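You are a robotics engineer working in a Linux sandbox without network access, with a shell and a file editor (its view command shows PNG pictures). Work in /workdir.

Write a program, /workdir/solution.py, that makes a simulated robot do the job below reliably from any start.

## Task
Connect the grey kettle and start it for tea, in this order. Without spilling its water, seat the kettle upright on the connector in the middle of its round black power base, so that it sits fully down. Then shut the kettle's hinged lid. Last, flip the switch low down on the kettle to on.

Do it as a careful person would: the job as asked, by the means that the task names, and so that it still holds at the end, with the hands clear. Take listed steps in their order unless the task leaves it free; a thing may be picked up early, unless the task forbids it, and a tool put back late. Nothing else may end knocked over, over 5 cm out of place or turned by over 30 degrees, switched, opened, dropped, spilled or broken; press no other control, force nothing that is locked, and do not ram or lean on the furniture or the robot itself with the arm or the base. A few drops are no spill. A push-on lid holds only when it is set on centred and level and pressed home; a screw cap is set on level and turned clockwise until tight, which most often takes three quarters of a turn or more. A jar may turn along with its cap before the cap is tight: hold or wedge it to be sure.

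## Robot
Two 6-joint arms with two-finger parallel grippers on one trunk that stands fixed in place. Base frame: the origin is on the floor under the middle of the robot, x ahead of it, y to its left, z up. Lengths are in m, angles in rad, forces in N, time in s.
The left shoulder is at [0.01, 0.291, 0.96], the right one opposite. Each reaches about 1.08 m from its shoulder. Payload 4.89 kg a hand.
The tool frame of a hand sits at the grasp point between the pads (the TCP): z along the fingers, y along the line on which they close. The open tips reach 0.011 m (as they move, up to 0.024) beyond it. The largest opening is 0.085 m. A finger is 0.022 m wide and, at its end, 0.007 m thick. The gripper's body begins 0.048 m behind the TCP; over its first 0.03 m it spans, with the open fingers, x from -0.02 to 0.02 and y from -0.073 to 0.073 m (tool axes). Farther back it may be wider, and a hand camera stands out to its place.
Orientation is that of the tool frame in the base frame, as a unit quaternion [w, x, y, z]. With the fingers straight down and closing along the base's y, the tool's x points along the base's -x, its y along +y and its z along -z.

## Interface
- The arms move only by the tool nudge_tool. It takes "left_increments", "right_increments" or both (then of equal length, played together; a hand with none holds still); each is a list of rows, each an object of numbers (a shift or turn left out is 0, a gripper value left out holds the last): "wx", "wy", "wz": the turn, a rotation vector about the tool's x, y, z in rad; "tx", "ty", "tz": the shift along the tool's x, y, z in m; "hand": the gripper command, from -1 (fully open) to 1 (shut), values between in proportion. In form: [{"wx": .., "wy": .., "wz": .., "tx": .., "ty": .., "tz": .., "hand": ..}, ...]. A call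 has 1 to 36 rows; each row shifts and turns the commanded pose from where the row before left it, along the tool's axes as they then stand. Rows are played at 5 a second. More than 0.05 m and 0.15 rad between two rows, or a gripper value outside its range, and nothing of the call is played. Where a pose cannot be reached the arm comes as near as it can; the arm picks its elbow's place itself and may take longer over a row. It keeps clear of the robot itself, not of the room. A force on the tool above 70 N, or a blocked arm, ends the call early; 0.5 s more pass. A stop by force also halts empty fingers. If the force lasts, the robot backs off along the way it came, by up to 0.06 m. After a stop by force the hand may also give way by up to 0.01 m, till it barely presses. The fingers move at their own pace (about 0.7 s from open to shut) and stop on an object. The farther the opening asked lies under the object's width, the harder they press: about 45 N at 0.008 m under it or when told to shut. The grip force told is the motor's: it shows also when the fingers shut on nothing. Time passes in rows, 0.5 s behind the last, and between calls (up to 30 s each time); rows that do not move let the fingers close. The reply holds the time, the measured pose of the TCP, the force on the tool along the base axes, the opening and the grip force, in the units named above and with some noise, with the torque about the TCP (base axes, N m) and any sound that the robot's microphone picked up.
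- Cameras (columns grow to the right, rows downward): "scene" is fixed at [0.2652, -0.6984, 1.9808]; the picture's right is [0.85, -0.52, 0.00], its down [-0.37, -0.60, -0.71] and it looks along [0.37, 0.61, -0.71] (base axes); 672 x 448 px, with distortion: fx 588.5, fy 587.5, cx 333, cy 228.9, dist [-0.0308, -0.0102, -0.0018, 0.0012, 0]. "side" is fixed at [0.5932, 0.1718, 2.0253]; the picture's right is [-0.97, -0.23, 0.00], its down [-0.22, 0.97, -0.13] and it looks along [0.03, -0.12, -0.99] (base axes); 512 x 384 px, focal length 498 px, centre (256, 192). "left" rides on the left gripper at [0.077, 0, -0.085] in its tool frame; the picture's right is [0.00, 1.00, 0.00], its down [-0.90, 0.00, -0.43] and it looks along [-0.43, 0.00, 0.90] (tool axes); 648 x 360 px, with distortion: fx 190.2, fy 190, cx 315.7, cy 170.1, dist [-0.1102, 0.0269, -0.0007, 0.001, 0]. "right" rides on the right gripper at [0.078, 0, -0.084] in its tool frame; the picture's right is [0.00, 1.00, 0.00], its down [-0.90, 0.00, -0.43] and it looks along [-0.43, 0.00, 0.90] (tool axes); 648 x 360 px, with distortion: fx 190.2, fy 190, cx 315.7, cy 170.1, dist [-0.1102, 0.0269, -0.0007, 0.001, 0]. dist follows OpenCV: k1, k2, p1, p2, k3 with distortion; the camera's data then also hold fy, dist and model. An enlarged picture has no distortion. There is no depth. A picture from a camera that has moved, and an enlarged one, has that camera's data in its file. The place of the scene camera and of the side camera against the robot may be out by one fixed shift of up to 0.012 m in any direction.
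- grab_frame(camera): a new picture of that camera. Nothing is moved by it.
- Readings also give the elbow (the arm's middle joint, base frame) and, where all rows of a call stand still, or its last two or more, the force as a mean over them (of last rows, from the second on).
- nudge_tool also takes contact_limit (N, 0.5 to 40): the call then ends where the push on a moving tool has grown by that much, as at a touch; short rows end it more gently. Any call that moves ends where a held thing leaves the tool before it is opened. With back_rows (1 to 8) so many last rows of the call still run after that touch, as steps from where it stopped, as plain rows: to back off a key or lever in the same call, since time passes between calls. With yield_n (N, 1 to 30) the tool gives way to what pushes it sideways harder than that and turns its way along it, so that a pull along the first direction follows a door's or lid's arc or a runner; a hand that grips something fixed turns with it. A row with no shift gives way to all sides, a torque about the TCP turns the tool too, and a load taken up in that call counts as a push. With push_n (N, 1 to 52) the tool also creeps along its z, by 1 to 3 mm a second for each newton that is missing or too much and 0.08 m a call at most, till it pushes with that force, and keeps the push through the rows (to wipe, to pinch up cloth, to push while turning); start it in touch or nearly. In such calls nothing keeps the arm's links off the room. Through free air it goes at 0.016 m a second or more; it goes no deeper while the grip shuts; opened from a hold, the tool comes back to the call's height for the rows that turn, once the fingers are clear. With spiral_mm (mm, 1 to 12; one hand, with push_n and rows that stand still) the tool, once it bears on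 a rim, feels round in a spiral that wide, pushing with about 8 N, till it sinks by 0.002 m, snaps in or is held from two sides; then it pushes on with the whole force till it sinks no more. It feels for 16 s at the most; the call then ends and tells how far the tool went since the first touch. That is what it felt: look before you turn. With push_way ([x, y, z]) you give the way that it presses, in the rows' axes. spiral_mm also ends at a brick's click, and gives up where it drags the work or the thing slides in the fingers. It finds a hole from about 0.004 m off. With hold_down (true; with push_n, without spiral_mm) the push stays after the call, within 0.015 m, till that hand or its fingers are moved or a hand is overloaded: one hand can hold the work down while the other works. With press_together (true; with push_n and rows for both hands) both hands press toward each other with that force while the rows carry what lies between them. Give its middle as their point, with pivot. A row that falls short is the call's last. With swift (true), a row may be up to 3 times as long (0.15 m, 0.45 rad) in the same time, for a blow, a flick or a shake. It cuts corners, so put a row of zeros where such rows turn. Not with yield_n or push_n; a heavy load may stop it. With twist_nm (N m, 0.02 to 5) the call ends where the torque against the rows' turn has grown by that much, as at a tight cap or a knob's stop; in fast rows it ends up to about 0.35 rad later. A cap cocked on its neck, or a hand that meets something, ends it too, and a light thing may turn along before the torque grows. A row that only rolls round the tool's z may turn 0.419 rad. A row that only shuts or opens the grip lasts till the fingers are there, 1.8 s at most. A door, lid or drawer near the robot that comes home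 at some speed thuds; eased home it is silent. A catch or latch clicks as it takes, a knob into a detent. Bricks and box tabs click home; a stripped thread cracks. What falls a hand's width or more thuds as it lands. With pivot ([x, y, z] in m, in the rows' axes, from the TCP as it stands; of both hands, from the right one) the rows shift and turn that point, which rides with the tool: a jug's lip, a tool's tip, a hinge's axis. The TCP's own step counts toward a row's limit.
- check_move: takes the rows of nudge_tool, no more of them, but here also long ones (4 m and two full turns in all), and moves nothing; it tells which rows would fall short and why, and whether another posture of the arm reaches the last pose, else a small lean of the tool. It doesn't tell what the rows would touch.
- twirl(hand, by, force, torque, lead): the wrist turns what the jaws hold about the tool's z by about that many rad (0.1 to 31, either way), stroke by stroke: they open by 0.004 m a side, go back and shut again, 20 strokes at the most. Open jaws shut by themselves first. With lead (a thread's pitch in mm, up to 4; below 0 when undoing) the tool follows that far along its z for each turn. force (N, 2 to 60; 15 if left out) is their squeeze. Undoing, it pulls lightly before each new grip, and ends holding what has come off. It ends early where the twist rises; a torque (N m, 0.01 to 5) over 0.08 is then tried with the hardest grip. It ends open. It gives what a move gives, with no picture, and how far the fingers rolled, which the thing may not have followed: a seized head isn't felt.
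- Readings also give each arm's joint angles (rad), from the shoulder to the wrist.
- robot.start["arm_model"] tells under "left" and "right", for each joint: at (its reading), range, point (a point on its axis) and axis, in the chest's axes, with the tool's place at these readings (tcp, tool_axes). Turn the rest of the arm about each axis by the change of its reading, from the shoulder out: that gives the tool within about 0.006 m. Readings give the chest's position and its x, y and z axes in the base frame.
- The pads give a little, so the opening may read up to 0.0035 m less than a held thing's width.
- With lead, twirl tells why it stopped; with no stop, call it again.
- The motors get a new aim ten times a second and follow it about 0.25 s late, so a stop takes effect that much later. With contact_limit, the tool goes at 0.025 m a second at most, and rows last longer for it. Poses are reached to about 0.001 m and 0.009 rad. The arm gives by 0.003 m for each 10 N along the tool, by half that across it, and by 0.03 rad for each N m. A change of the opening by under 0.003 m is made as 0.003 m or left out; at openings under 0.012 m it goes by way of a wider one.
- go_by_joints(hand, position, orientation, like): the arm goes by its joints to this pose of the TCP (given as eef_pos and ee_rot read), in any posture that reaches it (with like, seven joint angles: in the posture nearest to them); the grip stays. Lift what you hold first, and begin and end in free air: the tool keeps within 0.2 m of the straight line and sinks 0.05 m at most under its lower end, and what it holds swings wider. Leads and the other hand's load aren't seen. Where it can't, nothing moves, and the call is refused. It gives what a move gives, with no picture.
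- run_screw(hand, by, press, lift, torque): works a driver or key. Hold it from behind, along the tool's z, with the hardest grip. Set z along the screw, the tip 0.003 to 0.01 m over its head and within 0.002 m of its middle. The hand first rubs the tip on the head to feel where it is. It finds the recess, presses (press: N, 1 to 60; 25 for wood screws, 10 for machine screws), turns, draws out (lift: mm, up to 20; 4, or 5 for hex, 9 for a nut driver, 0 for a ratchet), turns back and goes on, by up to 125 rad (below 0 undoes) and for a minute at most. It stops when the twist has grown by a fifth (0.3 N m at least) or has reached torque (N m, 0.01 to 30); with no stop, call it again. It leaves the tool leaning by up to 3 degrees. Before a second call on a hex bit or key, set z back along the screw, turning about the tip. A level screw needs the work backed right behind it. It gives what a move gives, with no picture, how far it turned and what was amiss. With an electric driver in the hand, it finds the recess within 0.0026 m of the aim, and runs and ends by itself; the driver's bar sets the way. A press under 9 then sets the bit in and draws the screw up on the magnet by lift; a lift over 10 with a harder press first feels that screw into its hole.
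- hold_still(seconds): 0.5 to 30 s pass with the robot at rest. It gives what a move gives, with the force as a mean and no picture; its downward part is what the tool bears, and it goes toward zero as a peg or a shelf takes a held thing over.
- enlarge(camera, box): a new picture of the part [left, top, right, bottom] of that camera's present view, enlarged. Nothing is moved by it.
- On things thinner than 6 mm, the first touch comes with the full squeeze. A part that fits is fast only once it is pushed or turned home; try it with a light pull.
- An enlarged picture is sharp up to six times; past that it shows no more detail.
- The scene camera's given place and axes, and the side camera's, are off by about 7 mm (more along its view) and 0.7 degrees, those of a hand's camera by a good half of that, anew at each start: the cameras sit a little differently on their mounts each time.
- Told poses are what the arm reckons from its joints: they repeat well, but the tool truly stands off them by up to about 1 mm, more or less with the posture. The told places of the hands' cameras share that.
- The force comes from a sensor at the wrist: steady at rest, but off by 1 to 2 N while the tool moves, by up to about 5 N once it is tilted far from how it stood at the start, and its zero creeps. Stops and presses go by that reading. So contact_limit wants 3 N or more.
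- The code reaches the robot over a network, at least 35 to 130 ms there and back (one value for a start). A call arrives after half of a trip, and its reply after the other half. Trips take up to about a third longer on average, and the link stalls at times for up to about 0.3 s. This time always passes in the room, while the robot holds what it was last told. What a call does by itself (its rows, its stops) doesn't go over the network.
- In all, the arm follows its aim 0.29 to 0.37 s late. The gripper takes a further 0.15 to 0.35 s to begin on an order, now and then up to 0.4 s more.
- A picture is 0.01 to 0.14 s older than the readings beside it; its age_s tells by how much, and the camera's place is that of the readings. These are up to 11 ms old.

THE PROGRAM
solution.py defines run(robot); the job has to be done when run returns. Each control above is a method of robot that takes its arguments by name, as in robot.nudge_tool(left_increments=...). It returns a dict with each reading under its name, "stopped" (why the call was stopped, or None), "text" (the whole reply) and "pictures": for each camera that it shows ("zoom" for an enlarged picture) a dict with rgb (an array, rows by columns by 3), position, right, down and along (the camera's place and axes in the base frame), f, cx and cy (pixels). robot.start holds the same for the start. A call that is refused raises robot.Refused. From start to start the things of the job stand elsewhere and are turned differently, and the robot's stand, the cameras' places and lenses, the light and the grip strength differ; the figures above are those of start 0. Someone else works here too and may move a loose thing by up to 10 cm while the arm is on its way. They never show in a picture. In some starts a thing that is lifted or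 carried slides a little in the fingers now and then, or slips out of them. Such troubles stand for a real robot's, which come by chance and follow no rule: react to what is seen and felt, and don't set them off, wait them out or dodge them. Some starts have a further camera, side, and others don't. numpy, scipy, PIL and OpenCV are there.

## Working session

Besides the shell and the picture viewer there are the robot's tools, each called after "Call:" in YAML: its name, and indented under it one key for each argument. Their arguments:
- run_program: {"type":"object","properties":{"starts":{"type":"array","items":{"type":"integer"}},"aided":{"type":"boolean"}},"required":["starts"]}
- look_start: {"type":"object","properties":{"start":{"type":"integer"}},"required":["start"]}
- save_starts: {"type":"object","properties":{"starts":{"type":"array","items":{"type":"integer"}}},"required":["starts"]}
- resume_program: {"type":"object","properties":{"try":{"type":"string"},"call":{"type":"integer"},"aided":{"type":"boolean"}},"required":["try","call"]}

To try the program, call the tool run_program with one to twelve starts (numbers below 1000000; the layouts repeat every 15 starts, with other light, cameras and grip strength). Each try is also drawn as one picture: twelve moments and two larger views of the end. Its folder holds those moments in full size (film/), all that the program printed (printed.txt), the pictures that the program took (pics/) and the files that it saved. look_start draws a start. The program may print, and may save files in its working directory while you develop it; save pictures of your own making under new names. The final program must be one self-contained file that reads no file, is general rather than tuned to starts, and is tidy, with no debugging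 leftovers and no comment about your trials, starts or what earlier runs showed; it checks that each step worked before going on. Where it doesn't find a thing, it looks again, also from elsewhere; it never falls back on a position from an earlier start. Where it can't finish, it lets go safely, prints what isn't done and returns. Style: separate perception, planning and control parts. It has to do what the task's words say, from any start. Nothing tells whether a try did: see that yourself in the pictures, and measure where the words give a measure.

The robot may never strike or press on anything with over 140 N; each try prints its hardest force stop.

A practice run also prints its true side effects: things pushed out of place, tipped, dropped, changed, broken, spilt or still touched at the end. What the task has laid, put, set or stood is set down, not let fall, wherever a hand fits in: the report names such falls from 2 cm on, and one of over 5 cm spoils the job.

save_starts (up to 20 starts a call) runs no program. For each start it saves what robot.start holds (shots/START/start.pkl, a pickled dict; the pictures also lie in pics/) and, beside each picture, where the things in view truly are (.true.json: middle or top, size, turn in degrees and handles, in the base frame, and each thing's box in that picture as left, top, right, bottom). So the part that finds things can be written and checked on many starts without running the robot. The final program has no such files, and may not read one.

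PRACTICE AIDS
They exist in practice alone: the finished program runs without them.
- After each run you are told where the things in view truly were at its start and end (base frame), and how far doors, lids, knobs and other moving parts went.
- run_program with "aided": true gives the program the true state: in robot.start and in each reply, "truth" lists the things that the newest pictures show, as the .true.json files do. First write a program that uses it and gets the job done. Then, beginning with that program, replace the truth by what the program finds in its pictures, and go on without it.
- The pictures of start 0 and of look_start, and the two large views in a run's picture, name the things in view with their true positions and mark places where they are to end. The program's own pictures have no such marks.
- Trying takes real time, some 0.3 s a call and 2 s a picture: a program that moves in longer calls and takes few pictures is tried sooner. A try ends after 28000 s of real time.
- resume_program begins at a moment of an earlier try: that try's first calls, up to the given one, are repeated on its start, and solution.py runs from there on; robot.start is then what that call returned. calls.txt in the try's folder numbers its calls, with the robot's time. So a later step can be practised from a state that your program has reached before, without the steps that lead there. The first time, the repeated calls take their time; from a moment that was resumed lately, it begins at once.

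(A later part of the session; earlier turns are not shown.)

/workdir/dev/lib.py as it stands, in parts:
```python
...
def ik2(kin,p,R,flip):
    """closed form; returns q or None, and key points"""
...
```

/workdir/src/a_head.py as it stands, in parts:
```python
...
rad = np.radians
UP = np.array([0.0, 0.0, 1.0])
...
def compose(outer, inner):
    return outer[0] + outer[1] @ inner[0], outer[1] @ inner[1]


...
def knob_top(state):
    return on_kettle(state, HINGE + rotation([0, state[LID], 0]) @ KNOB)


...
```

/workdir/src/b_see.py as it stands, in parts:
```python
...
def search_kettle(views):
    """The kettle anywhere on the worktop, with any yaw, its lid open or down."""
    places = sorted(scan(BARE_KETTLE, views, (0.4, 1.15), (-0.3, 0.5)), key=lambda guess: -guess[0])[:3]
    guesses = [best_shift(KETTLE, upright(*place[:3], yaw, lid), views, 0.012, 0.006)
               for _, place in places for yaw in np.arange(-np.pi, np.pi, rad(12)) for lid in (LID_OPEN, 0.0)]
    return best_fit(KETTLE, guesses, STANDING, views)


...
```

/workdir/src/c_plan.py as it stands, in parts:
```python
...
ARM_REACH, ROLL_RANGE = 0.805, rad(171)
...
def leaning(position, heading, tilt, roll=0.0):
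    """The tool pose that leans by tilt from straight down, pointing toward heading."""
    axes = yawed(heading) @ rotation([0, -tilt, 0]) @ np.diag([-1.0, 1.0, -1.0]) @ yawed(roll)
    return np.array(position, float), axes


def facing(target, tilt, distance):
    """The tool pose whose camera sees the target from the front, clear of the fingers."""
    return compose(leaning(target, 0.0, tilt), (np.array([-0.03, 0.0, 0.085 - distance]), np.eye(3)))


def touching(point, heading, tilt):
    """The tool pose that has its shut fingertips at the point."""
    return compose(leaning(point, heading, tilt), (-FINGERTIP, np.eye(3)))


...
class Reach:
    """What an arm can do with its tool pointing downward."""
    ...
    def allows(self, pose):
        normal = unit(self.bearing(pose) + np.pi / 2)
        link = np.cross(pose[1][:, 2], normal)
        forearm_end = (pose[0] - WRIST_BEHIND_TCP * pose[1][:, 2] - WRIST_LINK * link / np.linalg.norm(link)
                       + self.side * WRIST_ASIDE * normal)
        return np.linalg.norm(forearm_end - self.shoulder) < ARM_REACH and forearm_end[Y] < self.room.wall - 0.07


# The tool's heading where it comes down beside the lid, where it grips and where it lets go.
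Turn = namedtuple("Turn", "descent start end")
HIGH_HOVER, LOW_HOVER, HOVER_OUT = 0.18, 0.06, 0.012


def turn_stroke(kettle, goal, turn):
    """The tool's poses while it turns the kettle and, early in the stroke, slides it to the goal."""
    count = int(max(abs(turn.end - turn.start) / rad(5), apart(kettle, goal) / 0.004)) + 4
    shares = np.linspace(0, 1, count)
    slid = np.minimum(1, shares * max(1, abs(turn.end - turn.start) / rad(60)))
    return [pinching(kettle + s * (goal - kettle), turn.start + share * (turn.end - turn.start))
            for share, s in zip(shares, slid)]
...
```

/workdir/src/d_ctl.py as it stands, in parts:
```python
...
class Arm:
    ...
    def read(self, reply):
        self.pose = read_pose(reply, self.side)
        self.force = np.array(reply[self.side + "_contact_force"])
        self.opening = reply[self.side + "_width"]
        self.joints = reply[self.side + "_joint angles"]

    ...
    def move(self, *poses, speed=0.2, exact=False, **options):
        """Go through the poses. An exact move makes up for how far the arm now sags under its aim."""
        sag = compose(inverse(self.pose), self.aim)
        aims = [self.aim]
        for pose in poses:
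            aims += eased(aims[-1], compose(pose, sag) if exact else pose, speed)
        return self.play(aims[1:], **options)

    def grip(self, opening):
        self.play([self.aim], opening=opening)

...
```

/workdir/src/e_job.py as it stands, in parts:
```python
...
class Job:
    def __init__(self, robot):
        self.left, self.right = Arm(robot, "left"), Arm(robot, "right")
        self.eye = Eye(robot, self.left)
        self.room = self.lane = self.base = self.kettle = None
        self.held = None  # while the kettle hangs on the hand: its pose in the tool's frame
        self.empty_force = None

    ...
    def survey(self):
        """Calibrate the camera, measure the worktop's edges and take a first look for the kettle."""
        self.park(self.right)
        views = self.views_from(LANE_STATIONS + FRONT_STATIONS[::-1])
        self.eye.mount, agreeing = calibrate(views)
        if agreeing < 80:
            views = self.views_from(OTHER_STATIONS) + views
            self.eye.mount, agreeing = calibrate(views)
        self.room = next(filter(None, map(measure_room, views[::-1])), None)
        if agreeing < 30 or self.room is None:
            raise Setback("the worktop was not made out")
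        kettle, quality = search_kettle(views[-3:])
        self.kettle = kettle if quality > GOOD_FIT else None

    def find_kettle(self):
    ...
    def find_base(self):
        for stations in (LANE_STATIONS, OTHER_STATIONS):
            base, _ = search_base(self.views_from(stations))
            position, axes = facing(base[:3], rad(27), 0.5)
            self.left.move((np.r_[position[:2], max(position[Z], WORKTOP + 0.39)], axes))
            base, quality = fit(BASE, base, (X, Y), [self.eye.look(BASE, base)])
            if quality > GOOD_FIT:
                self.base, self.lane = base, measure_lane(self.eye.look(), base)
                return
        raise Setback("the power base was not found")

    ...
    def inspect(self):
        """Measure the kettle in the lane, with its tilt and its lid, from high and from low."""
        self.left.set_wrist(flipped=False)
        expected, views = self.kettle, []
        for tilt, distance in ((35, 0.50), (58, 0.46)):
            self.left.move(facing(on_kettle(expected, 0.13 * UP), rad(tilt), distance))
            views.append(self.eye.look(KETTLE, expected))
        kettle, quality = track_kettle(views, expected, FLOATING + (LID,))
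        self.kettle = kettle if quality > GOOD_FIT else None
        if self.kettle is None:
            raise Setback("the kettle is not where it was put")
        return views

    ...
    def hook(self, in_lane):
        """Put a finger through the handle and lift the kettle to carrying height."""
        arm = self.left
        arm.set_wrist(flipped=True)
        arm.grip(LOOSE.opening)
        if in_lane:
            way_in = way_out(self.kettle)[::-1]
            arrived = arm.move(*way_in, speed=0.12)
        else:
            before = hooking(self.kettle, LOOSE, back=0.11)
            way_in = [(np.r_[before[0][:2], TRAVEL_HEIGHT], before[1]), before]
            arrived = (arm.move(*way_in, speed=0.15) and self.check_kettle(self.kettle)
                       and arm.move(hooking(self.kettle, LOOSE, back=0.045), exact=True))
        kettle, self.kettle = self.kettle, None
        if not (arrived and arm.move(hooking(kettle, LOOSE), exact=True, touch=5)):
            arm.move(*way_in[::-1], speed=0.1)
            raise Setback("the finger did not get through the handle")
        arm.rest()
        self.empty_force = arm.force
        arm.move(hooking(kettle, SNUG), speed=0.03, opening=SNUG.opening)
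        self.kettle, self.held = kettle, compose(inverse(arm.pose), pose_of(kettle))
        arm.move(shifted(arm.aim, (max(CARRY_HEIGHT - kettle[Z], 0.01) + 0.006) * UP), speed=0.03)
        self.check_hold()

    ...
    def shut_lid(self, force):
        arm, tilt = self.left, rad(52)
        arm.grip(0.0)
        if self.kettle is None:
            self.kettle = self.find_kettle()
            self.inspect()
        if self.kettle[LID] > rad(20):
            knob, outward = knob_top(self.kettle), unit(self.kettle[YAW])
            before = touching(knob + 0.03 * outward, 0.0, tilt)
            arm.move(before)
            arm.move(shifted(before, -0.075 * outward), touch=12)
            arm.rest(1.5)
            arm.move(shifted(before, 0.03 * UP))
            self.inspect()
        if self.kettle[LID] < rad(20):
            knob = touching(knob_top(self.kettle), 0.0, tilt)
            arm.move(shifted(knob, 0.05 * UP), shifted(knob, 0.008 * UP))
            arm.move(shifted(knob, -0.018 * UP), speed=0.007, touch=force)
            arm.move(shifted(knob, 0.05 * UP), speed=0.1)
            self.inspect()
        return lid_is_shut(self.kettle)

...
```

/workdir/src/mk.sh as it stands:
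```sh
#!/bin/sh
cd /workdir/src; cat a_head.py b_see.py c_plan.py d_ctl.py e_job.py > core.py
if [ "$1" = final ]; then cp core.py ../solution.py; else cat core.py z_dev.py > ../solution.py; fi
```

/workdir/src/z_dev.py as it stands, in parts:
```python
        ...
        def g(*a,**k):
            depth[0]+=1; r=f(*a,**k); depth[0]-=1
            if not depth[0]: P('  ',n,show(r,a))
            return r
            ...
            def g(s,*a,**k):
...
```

```bash
cd /workdir/src && cat t_plan.py; cat ../dev/lib.py | head -120; cat ../mont.py; cat ../summ.py
```

```text
import sys; sys.path.append('../dev')
from core import *
import lib,pickle,ds
s=pickle.load(open('../shots/0/start.pkl','rb')); k=lib.Kin(s,'left')
for P,f in((POINTING,0),(FLIPPED,1)): print(P[0][0],lib.ik2(k,*P[0],f))
qa,qb=lib.ik2(k,*POINTING[0],0),lib.ik2(k,*FLIPPED[0],1)
for u in np.linspace(0,1,7):
    p,R,Pt,_=k.fk(qa+u*(qb-qa)); print(p.round(2),R[:,2].round(2),'cam',(p+R@[0.097,0,-0.1]).round(2),'w1',Pt[3].round(2))
for place in FRONT_STATIONS+LANE_STATIONS+OTHER_STATIONS:
    q=lib.ik2(k,*station(*place),0); print(place,q,k.fk(q)[2][3].round(2))
for i in range(15):
    D,T=ds.survey(i); K=lib.kpose({a.split()[-1]:v for a,v in T.items() if a.startswith('kettle')}); K=state_of(K,LID_OPEN)
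    xf={0:.44,8:.44,12:.44,3:.34,5:.34,7:.34,9:.34,11:.34}.get(i,.39); room=Room(xf,0.625 if i==5 else 0.575)
    goal=parking_place(K,room); t=plan_turn(K,goal,Reach(np.array([0.06,0.42,0.96]),room))
    B=T['kettle base']['centre']; lane=Lane(room.wall-0.18,room.wall-0.482); g=upright(*B[:2],SEAT,seating_yaw(B,lane))
    poses=[hooking(goal,LOOSE,0.11)]+[hooking(s,SNUG) for s in carry_route(goal,g)]+way_out(g)
    Q=[lib.ik2(k,*p,1) for p in poses]; ok=all(q is not None for q in Q)
    print(i,K[:2].round(3),'->',goal[:2].round(3),np.degrees([K[3],goal[3],g[3]]).round(),t and np.degrees(t).round(),ok and (np.array(Q)[:,[2,4]].min(0).round(2),np.array(Q)[:,[2,4]].max(0).round(2),max(k.fk(q)[2][3][1] for q in Q).round(3)))
    for p in(facing(np.array(B),rad(27),0.5),facing(g[:3]+0.13*UP,rad(35),0.5),facing(g[:3]+0.13*UP,rad(58),0.46),touching(g[:3]+[0.01,0.01,0.275],0,rad(52))):
        if not Reach(np.array([0.06,0.42,0.96]),room).allows(p): print('   far',p[0])
import numpy as np, cv2, pickle
from scipy.spatial.transform import Rotation as Rot
np.set_printoptions(precision=4, suppress=True, linewidth=150)
def quat2R(q): return Rot.from_quat([q[1],q[2],q[3],q[0]]).as_matrix()
def R2quat(R):
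    q=Rot.from_matrix(R).as_quat(); return [float(q[3]),float(q[0]),float(q[1]),float(q[2])]
def rv2R(v): return cv2.Rodrigues(np.asarray(v,float))[0]
def R2rv(R): return Rot.from_matrix(R).as_rotvec()
def Rz(a): return rv2R([0,0,a])
def toolR(heading,tilt,roll=0.):
    """tool leaning by tilt from straight down, pointing to heading"""
    return Rz(heading)@rv2R([0,-tilt,0])@np.diag([-1.,1,-1])@Rz(roll)
class Kin:
    def __init__(s,start,side):
        m=start['arm_model'][side]; idx=[0,1,3,4,5,6]; s.idx=idx
        C=np.array(start['chest axes']).T; c=np.array(start['chest position'])
        s.at=np.array(m['at'])[idx]; s.lim=np.array(m['range'])[idx]
        s.pt=np.array(m['point'])[idx]@C.T+c; s.ax=np.array(m['axis'])[idx]@C.T
        s.ax/=np.linalg.norm(s.ax,axis=1)[:,None]
        s.tcp=C@np.array(m['tcp'])+c; s.R0=Rot.from_matrix(C@np.array(m['tool_axes']).T).as_matrix()
    def fk(s,q):
        R=np.eye(3); t=np.zeros(3); P=[];A=[]
        for i in range(6):
            P.append(R@s.pt[i]+t); A.append(R@s.ax[i])
            Ri=rv2R(s.ax[i]*(q[i]-s.at[i])); t=R@(s.pt[i]-Ri@s.pt[i])+t; R=R@Ri
        return R@s.tcp+t,R@s.R0,np.array(P),np.array(A)
    def ik(s,p,R,q,it=30):
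        q=np.array(q,float)
        for _ in range(it):
            pp,RR,P,A=s.fk(q); e=np.r_[p-pp,0.3*cv2.Rodrigues(R@RR.T)[0].ravel()]
            if np.linalg.norm(e)<1e-4: return q,True
            J=np.vstack([np.cross(A,pp-P).T,0.3*A.T])
            dq=J.T@np.linalg.solve(J@J.T+1e-5*np.eye(6),e); dq*=min(1,0.4/np.abs(dq).max())
            q=np.clip(q+dq,s.lim[:,0],s.lim[:,1])
        return q,False
class Arm:
    def __init__(s,robot,side):
        s.robot=robot; s.side=side; s.r=robot.start; s.kin=Kin(robot.start,side) if 'arm_model' in robot.start else None
    def pose(s): return np.array(s.r[s.side+'_eef_pos']),quat2R(s.r[s.side+'_ee_rot'])
    def F(s): return np.array(s.r[s.side+'_contact_force'])
    def T(s): return np.array(s.r[s.side+'_wrist_torque'])
    def rows(s,rows,**kw):
        for i in range(0,len(rows),36):
            s.r=s.robot.nudge_tool(**{s.side+'_increments':rows[i:i+36]},**kw)
            if s.r['stopped']: print('STOP',s.r['stopped']); break
        return s.r
    def move(s,p1,R1=None,step=0.04,rot=0.12,hand=None,**kw):
        p0,R0=s.pose(); R1=R0 if R1 is None else R1; p1=np.array(p1,float)
        w=R2rv(R0.T@R1); n=max(1,int(np.ceil(max(np.linalg.norm(p1-p0)/step,np.linalg.norm(w)/rot))))
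        rows=[]
        for i in range(n):
            t=(R0@rv2R(w*i/n)).T@(p1-p0)/n
            rows.append(dict(zip(('tx','ty','tz','wx','wy','wz'),map(float,np.r_[t,w/n]))))
            if hand is not None: rows[-1]['hand']=hand
        return s.rows(rows,**kw)
    def shift(s,d,**kw): return s.move(s.pose()[0]+np.array(d),**kw)
    def grip(s,h): return s.rows([{'hand':h}])
    def still(s,t=0.5): s.r=s.robot.hold_still(seconds=t); return s.r
    def show(s,tag=''):
        p,R=s.pose(); r=s.r
        print(f"{tag:10s} t={r['t']} p={p} z={R[:,2]} F={s.F()} T={s.T()} w={r[s.side+'_width']} g={r[s.side+'_grip_force']}", r.get('sound',''))
def project(p,X):
    d=np.atleast_2d(X)-p['position']; z=d@p['along']; x=d@p['right']/z; y=d@p['down']/z
    if 'dist' in p:
        k1,k2,p1,p2,k3=p['dist']; r2=x*x+y*y; g=1+r2*(k1+r2*(k2+r2*k3))
        x,y=x*g+2*p1*x*y+p2*(r2+2*x*x),y*g+p1*(r2+2*y*y)+2*p2*x*y
    return np.c_[p['cx']+p['f']*x,p['cy']+p.get('fy',p['f'])*y]
def ray(p,uv):
    uv=np.atleast_2d(np.array(uv,float)); K=np.array([[p['f'],0,p['cx']],[0,p.get('fy',p['f']),p['cy']],[0,0,1.]])
    xy=cv2.undistortPoints(uv[:,None],K,np.array(p.get('dist',np.zeros(5)),float))[:,0]
    d=xy[:,:1]*p['right']+xy[:,1:]*p['down']+p['along']; return d/np.linalg.norm(d,axis=1)[:,None]
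def camnow(robot,cam,arm=None):
    p=dict(robot.start['pictures'][cam])
    if arm is not None:
        s=robot.start; p0=np.array(s[cam+'_eef_pos']); R0=quat2R(s[cam+'_ee_rot']); p1,R1=arm.pose(); D=R1@R0.T
        p['position']=p1+D@(p['position']-p0)
        for k in('right','down','along'): p[k]=D@p[k]
    return p
def zoom(robot,cam,c,h,arm=None):
    p=camnow(robot,cam,arm); c=np.array(c); u,v=project(p,c)[0]; w=p['f']*h/((c-p['position'])@p['along'])
    H,W=p['rgb'].shape[:2]
    try: return robot.enlarge(camera=cam,box=[int(max(0,u-w)),int(max(0,v-w)),int(min(W,u+w)),int(min(H,v+w))])
    except robot.Refused as e: print('refused',e)
def truth(r): return {t['name'].split()[-1]:t for t in r['truth']}
def kaxis(T):
    k=T['kettle']; a=np.radians(k['yaw']); return np.array(k['centre'][:2])-0.0315*np.array([np.cos(a),np.sin(a)]),a
def loadpic(f):
    import json
    p=json.load(open(f[:-4]+'.json'))
    for k in('position','right','down','along','dist'):
        if k in p: p[k]=np.array(p[k],float)
    p['rgb']=cv2.imread(f)[:,:,::-1].copy(); return p
def kshow(robot,tag='',arm=None):
    r=robot.grab_frame(camera='scene'); T=truth(r); k=T['kettle']
    lid=[t['now'] for t in r['truth'] if t['name']=='kettle lid']
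    print('    K',tag,k['centre'],'yaw',k['yaw'],'tilt',k['tilt'],k['foot_top_z'],k['handles'],'lid',lid); return T
def truth(r): return {t['name'].split()[-1]:t for t in r['truth'] if t['name'].startswith('kettle')}
def wrows(R,d,n): return [dict(zip(('tx','ty','tz'),map(float,R.T@np.array(d)/n)))]*n
def ik2(kin,p,R,flip):
    """closed form; returns q or None, and key points"""
    P,A=kin.pt,kin.ax; B=P[0]; up=np.array([0,0,1.])
    n0=A[1]; u0=np.cross(n0,up); z0=kin.R0[:,2]
    W0=P[5]+z0*((P[4]-P[5])@z0); L6=(kin.tcp-W0)@z0; d4=(W0-B)@n0; d5=(W0-P[3])@A[4]
    pl=lambda X,u:complex((X-B)@u,X[2]-P[1][2])
    e0=pl(P[2],u0); w0=pl(P[3],u0); l1,l2=abs(e0),abs(w0-e0)
    W=p-L6*R[:,2]; d=W-B; rho=np.hypot(d[0],d[1])
    if rho<=abs(d4): return None
    a=np.arctan2(d[1],d[0])-np.arcsin(d4/rho); u=np.array([np.cos(a),np.sin(a),0]); n=np.cross(up,u)
    c=np.cross(n,R[:,2]); s5=np.linalg.norm(c); w2=c/s5*np.sign(np.cross(n0,z0)@A[4])*(-1 if flip else 1)
    w=pl(W-d5*w2,u); k=(l1*l1+abs(w)**2-l2*l2)/(2*l1*abs(w))
    if abs(k)>1: return None
    e=l1*w/abs(w)*np.exp(1j*np.arccos(k)); q=kin.at.copy()
    ang=lambda a_,b_,ax:np.arctan2(np.cross(a_,b_)@ax,a_@b_-(a_@ax)*(b_@ax))
    q[0]+=ang(u0,u,A[0]); d1=-np.angle(e/e0); d2=-np.angle((w-e)/(w0-e0))
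    q[1]+=d1; q[2]+=d2-d1
    q[3]+=-np.angle(complex(w2@u,w2[2])/complex(A[4]@u0,A[4][2]))*np.sign(A[3]@n0)-d2*np.sign(A[3]@n0)
    for j,col in ((4,2),(5,0)):
        _,Rq,_,Aq=kin.fk(q); q[j]+=ang(Rq[:,col],R[:,col],Aq[j])
    mid=kin.lim.mean(1); q=(q-mid+np.pi)%(2*np.pi)-np.pi+mid
    return q
import cv2, numpy as np, sys
def mont(files,cols,out,size=None,labels=None):
    ims=[cv2.imread(f) if isinstance(f,str) else f for f in files]
    if size is None: size=(ims[0].shape[1],ims[0].shape[0])
    ims=[cv2.resize(i,size,interpolation=cv2.INTER_AREA if i.shape[1]>size[0] else cv2.INTER_CUBIC) for i in ims]
    for k,i in enumerate(ims):
        cv2.putText(i,str(labels[k] if labels else k),(5,20),0,0.7,(0,255,255),2)
    while len(ims)%cols: ims.append(np.zeros_like(ims[0]))
    cv2.imwrite(out,np.vstack([np.hstack(ims[r:r+cols]) for r in range(0,len(ims),cols)]))
import pickle, json, numpy as np, glob, os, sys
for i in range(20):
    s=pickle.load(open(f'shots/{i}/start.pkl','rb'))
    T={}
    for f in glob.glob(f'shots/{i}/pics/*.true.json'):
        for t in json.load(open(f))['things']: T.setdefault(t['name'],t)
    k,b,l,w=[T.get(n) for n in('kettle','kettle base','kettle lid','kettle switch')]
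    print(i,list(s['pictures']), 'L',s['left_eef_pos'],'R',s['right_eef_pos'],'chest',s['chest position'], 'scene',s['pictures']['scene']['position'],s['pictures']['scene']['along'], 'side', s['pictures'].get('side',{}).get('position'))
    print('   K',k and {a:k[a] for a in k if a not in('box','name')})
    print('   B',b and {a:b[a] for a in b if a not in('box','name')})
    print('   L',l and {a:l[a] for a in l if a not in('box','name','moves')})
    print('   S',w and {a:w[a] for a in w if a not in('box','name','moves')})
    print('   other',[n for n in T if not n.startswith('kettle')])
```

```bash
cd /workdir/src && python - <<'E'
import re
p='c_plan.py'; s=open(p).read()
s=s.replace('''        return np.linalg.norm(forearm_end - self.shoulder) < ARM_REACH and forearm_end[Y] < self.room.wall - 0.07
''','''        return np.linalg.norm(forearm_end - self.shoulder) < ARM_REACH and forearm_end[Y] < self.room.wall - 0.07

    def least_tilt(self, pose_at, tilt):
        """The least tilt, from the given one up, at which pose_at(tilt) is in reach."""
        tilts = tilt + rad(np.arange(0, 21, 2))
        return next((tilt for tilt in tilts if self.allows(pose_at(tilt))), tilts[-1])

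    def facing(self, target, tilt, distance):
        """The tool pose whose camera sees the target from the front, clear of the fingers."""
        def pose_at(tilt):
            return compose(leaning(target, 0.0, tilt), (np.array([-0.03, 0.0, 0.085 - distance]), np.eye(3)))

        return pose_at(self.least_tilt(pose_at, tilt))
''')
s=s.replace('''def facing(target, tilt, distance):
    """The tool pose whose camera sees the target from the front, clear of the fingers."""
    return compose(leaning(target, 0.0, tilt), (np.array([-0.03, 0.0, 0.085 - distance]), np.eye(3)))


''','')
open(p,'w').write(s)
p='e_job.py'; s=open(p).read()
s=s.replace("position, axes = facing(","position, axes = self.reach.facing(").replace("self.left.move(facing(","self.left.move(self.reach.facing(")
s=s.replace("self.room = self.lane = self.base","self.room = self.reach = self.lane = self.base")
s=s.replace('''        kettle, quality = search_kettle(views[-3:])
''','''        self.reach = Reach(self.left.shoulder, self.room)
        kettle, quality = search_kettle(views[-3:])
''')
s=s.replace('''        arm, tilt = self.left, rad(52)
        arm.grip(0.0)
        if self.kettle is None:
            self.kettle = self.find_kettle()
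            self.inspect()
''','''        arm = self.left
        arm.grip(0.0)
        if self.kettle is None:
            self.kettle = self.find_kettle()
            self.inspect()
        tilt = self.reach.least_tilt(lambda tilt: touching(knob_top(self.kettle) + 0.03 * UP, 0.0, tilt), rad(52))
''')
open(p,'w').write(s)
p='t_plan.py'; s=open(p).read()
s=s[:s.index("    for p in(facing")]+'''    r=Reach(np.array([0.06,0.42,0.96]),room)
    print('    ',[ (p[0].round(2),np.degrees(np.arccos(-p[1][2,2])).round(),lib.ik2(k,*p,0) is not None) for p in(r.facing(np.array(B),rad(27),0.5),r.facing(g[:3]+0.13*UP,rad(35),0.5),r.facing(g[:3]+0.13*UP,rad(58),0.46))],np.degrees(r.least_tilt(lambda t:touching(knob_top(g)+0.03*UP,0,t),rad(52))))
'''
open(p,'w').write(s)
E
./mk.sh && python t_plan.py | tail -30 | cut -c1-220
```

```text
0 [ 0.634 -0.021] -> [ 0.59  -0.021] [ 163. -141. -145.] [-17. -17.  39.] (array([ 0.93, -1.54]), array([ 2.19, -0.56]), np.float64(0.442))
     [(array([0.81, 0.19, 1.29]), np.float64(27.0), True), (array([0.76, 0.19, 1.4 ]), np.float64(35.0), True), (array([0.67, 0.19, 1.27]), np.float64(58.0), True)] 52.0
1 [0.463 0.086] -> [0.49  0.086] [   8. -123. -131.] [-172. -172.   57.] (array([ 0.99, -1.75]), array([ 2.36, -0.83]), np.float64(0.423))
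     [(array([0.83, 0.23, 1.29]), np.float64(27.0), True), (array([0.77, 0.23, 1.4 ]), np.float64(35.0), True), (array([0.68, 0.23, 1.27]), np.float64(58.0), True)] 52.0
2 [0.549 0.187] -> [0.54  0.155] [ -19. -112. -145.] [ 98. 158.  68.] (array([ 1.15, -1.84]), array([ 2.32, -0.54]), np.float64(0.443))
     [(array([0.76, 0.19, 1.29]), np.float64(27.0), True), (array([0.71, 0.19, 1.4 ]), np.float64(35.0), True), (array([0.62, 0.19, 1.27]), np.float64(58.0), True)] 52.0
3 [0.485 0.141] -> [0.485 0.141] [ -25. -114. -137.] [106. 151.  66.] (array([ 1.51, -1.96]), array([ 2.36, -0.7 ]), np.float64(0.43))
     [(array([0.61, 0.21, 1.29]), np.float64(27.0), True), (array([0.56, 0.21, 1.4 ]), np.float64(35.0), True), (array([0.47, 0.21, 1.27]), np.float64(58.0), True)] 52.0
4 [0.463 0.169] -> [0.49  0.155] [ -53. -112. -131.] [127. 127.  68.] (array([ 1.22, -1.98]), array([ 2.36, -0.83]), np.float64(0.423))
     [(array([0.77, 0.23, 1.29]), np.float64(27.0), True), (array([0.72, 0.23, 1.4 ]), np.float64(35.0), True), (array([0.63, 0.23, 1.27]), np.float64(58.0), True)] 52.0
5 [0.454 0.05 ] -> [0.454 0.05 ] [ 120. -129. -124.] [-60. -60.  51.] (array([ 1.33, -1.77]), array([ 2.38, -0.78]), np.float64(0.464))
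     [(array([0.71, 0.3 , 1.29]), np.float64(27.0), True), (array([0.66, 0.3 , 1.4 ]), np.float64(35.0), True), (array([0.57, 0.3 , 1.27]), np.float64(58.0), True)] 52.0
6 [0.464 0.059] -> [0.49  0.059] [ -38. -127. -124.] [ 81. 141.  53.] (array([ 1.28, -1.76]), array([ 2.35, -0.99]), np.float64(0.41))
     [(array([0.71, 0.25, 1.29]), np.float64(27.0), True), (array([0.65, 0.25, 1.4 ]), np.float64(35.0), True), (array([0.56, 0.25, 1.27]), np.float64(58.0), True)] 52.0
7 [0.473 0.071] -> [0.473 0.071] [ -86. -125. -124.] [94. 94. 55.] (array([ 1.18, -1.81]), array([ 2.36, -0.98]), np.float64(0.414))
     [(array([0.79, 0.26, 1.29]), np.float64(27.0), True), (array([0.74, 0.26, 1.4 ]), np.float64(35.0), True), (array([0.65, 0.26, 1.27]), np.float64(58.0), True)] 52.0
8 [ 0.578 -0.075] -> [ 0.578 -0.06 ] [ 130. -149. -127.] [-50. -50.  31.] (array([ 0.92, -1.63]), array([ 2.16, -0.92]), np.float64(0.416))
     [(array([0.84, 0.24, 1.29]), np.float64(27.0), True), (array([0.79, 0.24, 1.4 ]), np.float64(35.0), True), (array([0.7 , 0.24, 1.27]), np.float64(58.0), True)] 52.0
9 [0.581 0.118] -> [0.49  0.118] [  96. -118. -124.] [-84. -84.  62.] (array([ 1.36, -1.86]), array([ 2.36, -0.96]), np.float64(0.42))
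     [(array([0.68, 0.26, 1.29]), np.float64(27.0), True), (array([0.63, 0.26, 1.4 ]), np.float64(35.0), True), (array([0.54, 0.26, 1.27]), np.float64(58.0), True)] 52.0
10 [0.602 0.079] -> [0.54  0.079] [ 110. -124. -135.] [-70. -70.  56.] (array([ 1.05, -1.63]), array([ 2.31, -0.75]), np.float64(0.428))
     [(array([0.81, 0.22, 1.29]), np.float64(27.0), True), (array([0.76, 0.22, 1.4 ]), np.float64(35.0), True), (array([0.67, 0.22, 1.27]), np.float64(58.0), True)] 52.0
11 [0.515 0.007] -> [0.49  0.007] [ 179. -136. -136.] [-1. -1. 44.] (array([ 1.57, -1.72]), array([ 2.34, -0.72]), np.float64(0.431))
     [(array([0.58, 0.22, 1.29]), np.float64(27.0), True), (array([0.53, 0.22, 1.4 ]), np.float64(35.0), True), (array([0.44, 0.22, 1.27]), np.float64(58.0), True)] 52.0
12 [0.589 0.194] -> [0.589 0.155] [  -7. -112. -128.] [-135. -180.   68.] (array([ 0.63, -1.73]), array([ 2.27, -0.9 ]), np.float64(0.417))
     [(array([0.88, 0.24, 1.29]), np.float64(29.0), True), (array([0.82, 0.24, 1.4 ]), np.float64(37.0), True), (array([0.75, 0.24, 1.27]), np.float64(58.0), True)] 52.0
13 [ 0.514 -0.075] -> [ 0.514 -0.06 ] [  61. -149. -145.] [-119. -119.   31.] (array([ 1.15, -1.64]), array([ 2.27, -0.54]), np.float64(0.443))
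     [(array([0.76, 0.19, 1.29]), np.float64(27.0), True), (array([0.71, 0.19, 1.4 ]), np.float64(35.0), True), (array([0.62, 0.19, 1.27]), np.float64(58.0), True)] 52.0
14 [0.568 0.145] -> [0.54  0.145] [-121. -113. -124.] [59. 59. 67.] (array([ 1.25, -1.83]), array([ 2.32, -0.96]), np.float64(0.421))
     [(array([0.75, 0.26, 1.29]), np.float64(27.0), True), (array([0.7 , 0.26, 1.4 ]), np.float64(35.0), True), (array([0.61, 0.26, 1.27]), np.float64(58.0), True)] 52.0
```

Call:
run_program:
  starts: [131,132,133]
  aided: true

```text
start 131: the program ran to its end; ended at 271 s after 150 calls; force stops 0; side effects: none; picture: runs/015_start131/film.png
truly, at the start (base frame, m): kettle middle [0.484, 0.008, 0.998], turned 179.0 degrees; kettle base middle [0.74, 0.217, 0.911], turned -94.0 degrees; kettle lid middle [0.462, 0.007, 1.156], turned to 82.0 degrees (shut 0.0, open 82.0); kettle switch middle [0.462, 0.105, 0.922], turned to 0.0 degrees (shut 0.0, open 14.0)
truly, at the end (base frame, m): kettle middle [0.72, 0.193, 1.014], turned -134.0 degrees; kettle base middle [0.74, 0.217, 0.911], turned -94.0 degrees; kettle lid middle [0.74, 0.213, 1.115], turned to -0.0 degrees (shut 0.0, open 82.0); kettle switch middle [0.634, 0.243, 0.938], turned to 0.0 degrees (shut 0.0, open 14.0)
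truly, parts that move: kettle lid turns from 0 (shut) to 82 (open) degrees: 82 at the start, -0 to 82 on the way, -0 at the end; kettle switch turns from 0 (shut) to 14 (open) degrees: 0 at the start, 0 to 0 on the way, 0 at the end; toaster lever slides from 0 (shut) to 76 (open) mm: -0 at the start, -0 to -0 on the way, -0 at the end; sandwich press switch turns from -7 (shut) to 7 (open) degrees: -7 at the start, -7 to -7 on the way, -7 at the end; sandwich press lid turns from 0 (shut) to 100 (open) degrees: -0 at the start, -0 to -0 on the way, -0 at the end; top drawer slides from 0 (shut) to 475 (open) mm: 0 at the start, 0 to 0 on the way, 0 at the end; kitchen scale tare button slides from 0 (shut) to 2 (open) mm: -0 at the start, -0 to -0 on the way, -0 at the end; toaster browning dial turns from 0 (shut) to 250 (open) degrees: 100 at the start, 100 to 100 on the way, 100 at the end
Not done: shut the lid; switch the kettle on

start 132: the program ran to its end; ended at 264 s after 140 calls; force stops 0; side effects: none; picture: runs/015_start132/film.png
truly, at the start (base frame, m): kettle middle [0.62, 0.19, 0.998], turned -7.0 degrees; kettle base middle [1.05, 0.24, 0.911], turned -67.0 degrees; kettle lid middle [0.642, 0.188, 1.156], turned to 82.0 degrees (shut 0.0, open 82.0); kettle switch middle [0.633, 0.091, 0.922], turned to 0.0 degrees (shut 0.0, open 14.0)
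truly, at the end (base frame, m): kettle middle [1.025, 0.212, 1.014], turned -130.0 degrees; kettle base middle [1.05, 0.24, 0.911], turned -67.0 degrees; kettle lid middle [1.044, 0.233, 1.115], turned to -0.0 degrees (shut 0.0, open 82.0); kettle switch middle [0.937, 0.255, 0.929], turned to 14.0 degrees (shut 0.0, open 14.0)
truly, parts that move: kettle lid turns from 0 (shut) to 82 (open) degrees: 82 at the start, -0 to 82 on the way, -0 at the end; kettle switch turns from 0 (shut) to 14 (open) degrees: 0 at the start, 0 to 14 on the way, 14 at the end; toaster lever slides from 0 (shut) to 76 (open) mm: -0 at the start, -0 to -0 on the way, -0 at the end; toaster browning dial turns from 0 (shut) to 250 (open) degrees: 100 at the start, 100 to 100 on the way, 100 at the end; toaster cancel button slides from 0 (shut) to 2 (open) mm: -0 at the start, -0 to -0 on the way, -0 at the end; sandwich press lid turns from 0 (shut) to 100 (open) degrees: -0 at the start, -0 to -0 on the way, -0 at the end; sandwich press switch turns from -7 (shut) to 7 (open) degrees: -7 at the start, -7 to -7 on the way, -7 at the end
The kettle is seated, shut and on.

start 133: the program ran to its end; ended at 264 s after 139 calls; force stops 0; side effects: none; picture: runs/015_start133/film.png
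truly, at the start (base frame, m): kettle middle [0.529, -0.048, 0.998], turned 61.0 degrees; kettle base middle [0.925, 0.19, 0.911], turned 66.0 degrees; kettle lid middle [0.539, -0.028, 1.156], turned to 82.0 degrees (shut 0.0, open 82.0); kettle switch middle [0.625, -0.073, 0.922], turned to 0.0 degrees (shut 0.0, open 14.0)
truly, at the end (base frame, m): kettle middle [0.898, 0.171, 1.014], turned -144.0 degrees; kettle base middle [0.926, 0.19, 0.911], turned 66.0 degrees; kettle lid middle [0.921, 0.187, 1.115], turned to -0.0 degrees (shut 0.0, open 82.0); kettle switch middle [0.823, 0.235, 0.929], turned to 14.0 degrees (shut 0.0, open 14.0)
truly, parts that move: kettle lid turns from 0 (shut) to 82 (open) degrees: 82 at the start, -0 to 82 on the way, -0 at the end; kettle switch turns from 0 (shut) to 14 (open) degrees: 0 at the start, 0 to 14 on the way, 14 at the end; toaster lever slides from 0 (shut) to 76 (open) mm: -0 at the start, -0 to -0 on the way, -0 at the end; sandwich press lid turns from 0 (shut) to 100 (open) degrees: -0 at the start, -0 to -0 on the way, -0 at the end; sandwich press switch turns from -7 (shut) to 7 (open) degrees: -7 at the start, -7 to -7 on the way, -7 at the end; top drawer slides from 0 (shut) to 475 (open) mm: 0 at the start, 0 to 0 on the way, 0 at the end; kitchen scale tare button slides from 0 (shut) to 2 (open) mm: -0 at the start, -0 to -0 on the way, -0 at the end; toaster browning dial turns from 0 (shut) to 250 (open) degrees: 100 at the start, 100 to 100 on the way, 100 at the end
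The kettle is seated, shut and on.
```

```bash
cd /workdir/runs && cat 015_start131/log.txt | cut -c1-170
```

```text
  0.0 seat_kettle
  0.0 survey
  0.0 park
 28.1    calibrate [-0.3 -2.1  2.5  0.5 -3.4 -0.8] n486
 28.1    measure_room [0.34  0.592]
 28.1    search_kettle [514.6 6.6 900.0|178.8 0.0 0.0|82.0] q0.85 err[-0.1 -0.6 0.2|0.1 -0.1 -0.2|0.0] #4
 28.1 turn_kettle
 28.1    plan_turn [-1. -1. 44.]
 28.1 pinch_and_turn
 28.1    plan_turn [-1. -1. 44.]
 35.7    track_kettle [514.4 6.6 900.0|178.8 0.0 0.0|82.0] q0.97 err[-0.3 -0.5 0.2|0.1 -0.1 -0.2|0.0] #5
 40.1    track_kettle [514.5 6.6 900.0|178.9 0.0 0.0|0.0] q0.93 err[-0.2 -0.5 0.2|0.2 -0.1 -0.2|-82.0] #6
 40.1 pinch
 46.7    width 0.0235
 57.1    track_kettle [493.9 3.9 900.0|-138.3 0.0 0.0|82.0] q0.95 err[0.1 -0.6 0.0|-0.1 -0.1 -0.1|0.2] #7
 57.1 seat_kettle
 57.1 carry_to_base
 57.1 find_base
 66.3    search_base [737.6 217.1] q0.90 err [-2.4  0.1]
 70.9    fit [737.8 217. ] q0.97 err [-2.2 -0. ]
 72.2    measure_lane [0.395 0.091]
 72.2    seating_yaw -135.0
 72.2 hook
 86.0    track_kettle [495.9 3.2 900.0|-139.4 0.0 0.0|82.0] q0.75 err[2.1 -1.2 0.0|-1.3 -0.1 -0.1|0.2] #12
 97.6      blind  err[3.1 -1.0 1.2|-1.4 0.3 -0.5|0.2]
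100.3    fit [489.8 7.3 943.0|-137.1 0.3 2.1|82.0] q0.90 err[-1.3 5.2 3.0|0.9 1.4 0.7|0.2] #13
100.3 carry_along
103.4      blind  err[2.5 0.5 3.2|-0.7 0.6 0.2|0.2]
106.1    fit [476.1 8.9 940.2|-137.0 0.8 0.2|82.0] q0.89 err[-1.3 5.9 3.1|1.3 1.3 0.2|0.2] #14
115.8      blind  err[-1.1 4.4 3.6|0.5 1.3 0.2|0.2]
118.5    fit [473.8 220.0 941.4|-108.7 0.8 0.9|82.0] q0.99 err[-7.5 6.4 4.3|1.8 1.9 1.1|0.2] #15
125.2      blind  err[-1.6 7.1 3.9|0.8 2.0 -0.1|0.2]
127.9    fit [623.1 219.7 938.1|-135.1 0.1 1.3|82.0] q0.99 err[-8.3 8.5 2.9|0.2 2.1 0.9|0.2] #16
134.6      blind  err[-6.5 5.9 2.6|-0.7 1.5 0.6|0.2]
137.3    fit [734.9 221.8 940.9|-133.0 1.1 0.4|82.0] q1.00 err[-9.1 10.0 2.9|1.0 2.3 1.1|0.2] #17
137.3 lower_into_dish
140.4      blind  err[-6.1 6.8 2.2|-0.7 1.9 0.8|0.2]
143.1    fit [734.4 218.2 928.1|-134.9 -0.1 0.6|82.0] q0.96 err[-9.7 8.3 1.5|-0.3 1.9 1.4|0.2] #18
145.8      blind  err[-9.1 8.0 2.4|-0.3 1.8 1.2|0.2]
148.5    fit [738.3 217.2 928.6|-134.2 -0.2 -0.3|82.0] q0.87 err[-6.9 7.3 2.0|0.0 1.6 0.7|0.2] #19
148.5 lower
151.5    stop: stopped in row 11 (left hand): the force on the tool changed by as much as was asked; the commanded pose now l F [-3.2, -2.7, -4.0]
151.5    foot 0.9165 true [741.8 215.8 915.8|-133.8 -0.1 0.2|81.8] F [-3.2 -2.7 -4. ]
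151.5 let_go
161.1    left at [741.8 215.8 915.8|-133.8 -0.1 0.2|81.9]
161.1 inspect
174.2    track_kettle [742.1 215.8 915.8|-134.1 0.0 0.0|83.0] q0.85 err[0.3 -0.0 0.1|-0.3 0.2 -0.1|1.1] #21
174.2 shut_lid
186.8 inspect
193.5    track_kettle [742.4 215.9 914.7|-134.2 -0.0 0.2|4.5] q0.83 err[0.6 0.1 -1.1|-0.4 0.1 -0.0|1.7] #23
202.3    stop: stopped in row 21 (left hand): the force on the tool changed by as much as was asked; the commanded pose now l F [0.7, -0.9, 1.7]
202.3    text: heard: click
204.1 inspect
211.3    track_kettle [742.2 215.7 915.8|-134.3 -0.1 -0.2|1.6] q0.82 err[0.4 -0.1 0.0|-0.5 0.0 -0.3|1.6] #25
211.3 shut_lid
221.4    stop: stopped in row 21 (left hand): the force on the tool changed by as much as was asked; the commanded pose now l F [-1.1, -0.4, 1.6]
223.2 inspect
230.3    track_kettle [742.5 215.8 914.8|-134.2 -0.1 0.0|1.8] q0.81 err[0.7 0.0 -0.9|-0.5 0.0 -0.1|1.8] #27
230.3 shut_lid
242.1 inspect
249.3    track_kettle [742.1 215.6 915.6|-134.3 -0.1 0.0|1.8] q0.83 err[0.3 -0.2 -0.2|-0.5 0.0 -0.2|1.8] #29
249.3 shut_lid
261.3 inspect
268.5    track_kettle [742.0 215.6 915.8|-134.3 -0.1 -0.1|1.7] q0.81 err[-0.1 -0.3 -0.3|-0.7 0.0 0.1|1.7] #31
268.5 clear_hands
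```

```bash
cd /workdir/runs && cat 015_start132/log.txt | cut -c1-170; cat 015_start133/log.txt | cut -c1-170
```

```text
  0.0 seat_kettle
  0.0 survey
  0.0 park
 27.0    calibrate [  3.7  -0.5   0.7  -1.7   2.5 -16.1] n206
 27.0    measure_room [0.436 0.588]
 27.0    search_kettle [589.7 192.2 900.0|-6.9 0.0 0.0|82.0] q0.75 err[0.9 -1.1 0.1|-0.1 0.3 -0.0|0.0] #4
 27.0 turn_kettle
 27.0    plan_turn [-135. -180.   70.]
 27.0 pinch_and_turn
 27.0    plan_turn [-135. -180.   70.]
 37.2    track_kettle [590.7 193.0 900.0|-6.5 0.0 0.0|82.0] q0.84 err[2.0 -0.3 0.1|0.3 0.3 -0.0|0.0] #5
 43.9    track_kettle [590.8 192.1 900.0|-6.6 0.0 0.0|82.0] q0.95 err[2.1 -1.1 0.1|0.2 0.3 -0.0|0.0] #6
 43.9 pinch
 49.2    width 0.0248
 78.3    track_kettle [599.2 166.2 900.0|-115.9 0.0 0.0|82.0] q0.97 err[0.3 -2.4 -0.1|-0.4 -0.0 0.1|0.0] #7
 78.3 seat_kettle
 78.3 carry_to_base
 78.3 find_base
 86.8    search_base [1048.6  236.7] q0.48 err [-1.4 -3.3]
 91.1    fit [1050.2  237.4] q0.67 err [ 0.2 -2.6]
 92.3    measure_lane [0.415 0.051]
 92.3    seating_yaw -125.0
 92.3 hook
106.5    track_kettle [600.1 166.3 900.0|-116.2 0.0 0.0|82.0] q0.69 err[1.3 -2.3 -0.1|-0.7 -0.0 0.1|0.0] #12
117.4      blind  err[3.6 -1.6 1.1|-1.0 0.1 -0.5|0.1]
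120.0    fit [594.1 167.4 944.9|-113.0 -0.1 0.8|82.0] q1.00 err[-1.2 3.9 4.7|2.0 1.7 -0.4|0.2] #13
120.0 carry_along
122.7      blind  err[2.6 2.2 4.6|0.8 1.3 -1.0|0.2]
125.3    fit [585.2 166.7 939.3|-115.6 -0.2 -0.0|82.0] q0.99 err[1.3 3.3 4.1|1.7 1.3 -0.7|0.2] #14
129.9      blind  err[0.3 4.6 4.5|2.0 1.8 -0.5|0.2]
132.5    fit [585.4 239.5 940.8|-106.8 0.5 0.6|82.0] q0.97 err[0.8 6.1 5.3|2.6 1.8 -0.3|0.2] #15
139.0      blind  err[4.7 3.8 5.0|1.8 1.5 -1.2|0.2]
141.7    fit [733.5 235.9 939.1|-125.0 -0.7 -0.0|82.0] q0.99 err[3.6 1.7 4.4|1.4 1.0 -1.3|0.2] #16
156.4      blind  err[3.0 2.9 5.5|1.8 1.4 -1.2|0.2]
159.0    fit [1054.3 235.7 938.0|-125.3 -0.5 -0.2|82.0] q0.99 err[7.1 1.5 5.4|1.4 1.0 -1.5|0.2] #17
159.0 lower_into_dish
161.8      blind  err[6.1 2.7 5.6|1.9 1.4 -1.3|0.2]
164.4    fit [1053.8 234.1 928.9|-126.6 -0.7 -0.4|82.0] q0.97 err[8.9 -1.2 4.5|0.7 0.3 -1.7|0.2] #18
166.8      blind  err[6.9 -0.4 4.5|1.3 0.4 -1.4|0.2]
169.5    fit [1050.0 236.0 928.7|-125.8 -0.1 0.1|82.0] q0.97 err[6.2 -0.3 4.5|0.8 0.5 -1.3|0.2] #19
171.8      blind  err[5.7 0.1 4.5|0.9 0.7 -1.2|0.2]
174.4    fit [1066.5 233.2 930.7|-125.7 -0.9 -3.0|82.0] q0.93 err[22.1 -4.4 5.6|0.1 -0.5 -4.0|0.2] #20
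177.3      blind  err[12.4 2.6 3.8|3.5 0.4 -2.2|0.2]
179.9    fit [1037.5 234.8 927.5|-128.1 0.2 2.4|82.0] q0.99 err[-0.9 0.1 3.4|0.5 0.8 0.1|0.2] #21
179.9 lower
182.8    foot 0.9164 true [1044.9 236.4 915.9|-129.9 0.1 0.1|81.8] F [ 0.3 -1.9 -1.3]
182.8 let_go
192.0    left at [1044.9 236.4 915.9|-129.9 0.1 0.1|81.8]
192.0 inspect
206.3    track_kettle [1047.4 233.1 917.4|-130.7 -0.2 -0.2|82.6] q0.81 err[2.5 -3.3 1.5|-0.8 -0.3 -0.3|0.8] #23
206.3 shut_lid
218.1 inspect
224.4    track_kettle [1048.4 233.0 917.0|-130.5 -0.3 -0.6|3.7] q0.79 err[3.5 -3.4 1.1|-0.6 -0.4 -0.7|0.8] #25
232.8    stop: stopped in row 20 (left hand): the force on the tool changed by as much as was asked; the commanded pose now l F [0.3, -2.2, 1.7]
232.8    text: heard: click
234.5 inspect
241.1    track_kettle [1048.5 232.9 917.4|-130.5 -0.4 -0.8|0.7] q0.80 err[3.6 -3.5 1.4|-0.6 -0.5 -0.9|0.7] #27
241.1 switch_on
249.9    text: heard: click
253.5 inspect
259.6    track_kettle [1048.4 233.1 917.6|-130.4 -0.5 -0.8|0.7] q0.78 err[3.5 -3.3 1.6|-0.5 -0.6 -1.0|0.7] #29
259.6    lamp_is_lit True
259.6    lamp_is_lit True
259.6 clear_hands
  0.0 seat_kettle
  0.0 survey
  0.0 park
 28.0    calibrate [ 6.  -0.2 -5.4  3.3  0.9 -4.7] n769
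 28.0    measure_room [0.384 0.596]
 28.0    search_kettle [512.3 -74.6 900.0|61.6 0.0 0.0|82.0] q0.79 err[-1.6 1.2 -0.3|0.3 0.2 -0.2|0.0] #4
 28.0 turn_kettle
 28.0    plan_turn [-118. -118.   31.]
 28.0 pinch_and_turn
 28.0    plan_turn [-118. -118.   31.]
 38.2    track_kettle [512.9 -74.2 900.0|61.0 0.0 0.0|82.0] q0.95 err[-1.0 1.5 -0.3|-0.4 0.2 -0.2|0.0] #5
 42.5    track_kettle [513.0 -74.5 900.0|60.9 0.0 0.0|0.0] q0.93 err[-0.8 1.2 -0.3|-0.4 0.2 -0.2|-82.0] #6
 42.5 pinch
 48.4    width 0.0236
 67.6    track_kettle [515.8 -62.4 900.0|-151.0 0.0 0.0|82.0] q0.96 err[-0.1 0.4 0.2|-0.3 -0.1 -0.2|0.2] #7
 67.6 seat_kettle
 67.6 carry_to_base
 67.6 find_base
 76.9    search_base [920.7 190.9] q0.89 err [-4.3  0.9]
 81.5    fit [921.7 190.6] q0.96 err [-3.3  0.6]
 82.7    measure_lane [0.395 0.087]
 82.7    seating_yaw -143.0
 82.7 hook
 97.0    track_kettle [515.8 -64.1 900.0|-152.6 0.0 0.0|82.0] q0.76 err[-0.1 -1.4 0.2|-1.8 -0.1 -0.2|0.2] #12
108.5      blind  err[0.0 -0.8 0.3|-1.8 0.2 -0.1|0.2]
111.2    fit [509.3 -56.3 942.6|-149.4 1.2 2.0|82.0] q0.98 err[-2.8 9.1 1.5|1.2 2.2 0.4|0.2] #13
111.2 carry_along
114.1      blind  err[2.2 1.7 2.0|-1.1 0.9 -0.7|0.2]
116.8    fit [498.9 -54.9 941.2|-149.2 1.5 0.1|82.0] q1.00 err[0.1 11.0 2.7|2.4 2.4 -0.6|0.2] #14
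127.3      blind  err[-0.5 5.7 2.3|0.0 1.7 0.3|0.2]
130.0    fit [498.9 191.0 940.0|-112.6 -0.2 -0.3|82.0] q0.99 err[-2.8 6.1 1.9|1.4 1.6 0.2|0.2] #15
136.4      blind  err[-0.1 7.6 2.1|1.9 1.7 -0.6|0.2]
139.1    fit [636.5 202.5 939.3|-141.0 2.0 2.2|82.0] q0.90 err[-14.4 19.3 1.4|4.1 3.5 1.5|0.2] #16
152.4      blind  err[-8.8 13.0 0.9|1.3 2.7 0.6|0.2]
155.1    fit [937.1 179.0 942.1|-143.5 -2.2 -1.8|82.0] q0.95 err[7.1 -0.6 2.5|0.6 0.2 -1.3|0.2] #17
155.1 lower_into_dish
158.8      blind  err[1.7 7.7 2.4|3.6 1.7 -0.4|0.2]
161.5    fit [929.8 180.8 929.5|-146.2 -1.7 -1.4|82.0] q0.94 err[9.1 -1.4 3.0|0.7 0.1 -1.9|0.2] #18
164.3      blind  err[2.6 8.9 2.3|4.7 1.5 -1.0|0.2]
167.0    fit [916.7 189.6 927.7|-146.2 0.3 1.0|82.0] q1.00 err[-2.0 7.2 1.9|1.3 1.7 0.1|0.2] #19
169.8      blind  err[-0.5 4.3 1.9|0.5 1.1 -0.2|0.2]
172.5    fit [919.5 191.3 928.1|-142.3 0.2 0.6|82.0] q0.99 err[-2.4 7.1 2.0|1.4 1.6 0.1|0.2] #20
175.1      blind  err[-1.7 5.2 2.1|0.7 1.3 0.2|0.2]
177.8    fit [933.5 183.6 930.4|-142.8 -1.7 -2.2|82.0] q0.94 err[10.3 -2.0 2.5|0.7 -0.3 -1.8|0.2] #21
177.8 lower
180.9    stop: stopped in row 12 (left hand): the force on the tool changed by as much as was asked; the commanded pose now l F [-2.3, 3.5, -2.8]
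180.9    foot 0.916 true [923.1 190.6 915.9|-143.3 -0.1 0.0|81.9] F [-2.3  3.5 -2.8]
180.9 let_go
190.6    left at [923.1 190.0 915.8|-143.6 -0.1 0.1|81.9]
190.6 inspect
205.0    track_kettle [921.7 190.4 915.6|-144.6 0.1 0.0|82.1] q0.84 err[-1.4 0.4 -0.3|-1.0 0.2 -0.1|0.2] #23
205.0 shut_lid
217.6 inspect
224.3    track_kettle [922.6 190.7 913.3|-144.2 -0.1 0.2|4.2] q0.80 err[-0.4 0.8 -2.6|-0.6 0.0 0.1|1.3] #25
232.8    stop: stopped in row 19 (left hand): the force on the tool changed by as much as was asked; the commanded pose now l F [0.2, -1.4, 2.4]
232.8    text: heard: click
234.5 inspect
241.3    track_kettle [922.8 190.5 913.7|-144.3 -0.1 0.1|1.3] q0.79 err[-0.3 0.6 -2.1|-0.7 0.0 -0.0|1.3] #27
241.3 switch_on
250.3    text: heard: click
254.1 inspect
260.5    track_kettle [923.1 190.6 913.3|-144.0 -0.1 0.0|1.5] q0.77 err[-0.0 0.7 -2.5|-0.5 -0.0 -0.1|1.5] #29
260.5    lamp_is_lit True
260.5    lamp_is_lit True
260.5 clear_hands
```

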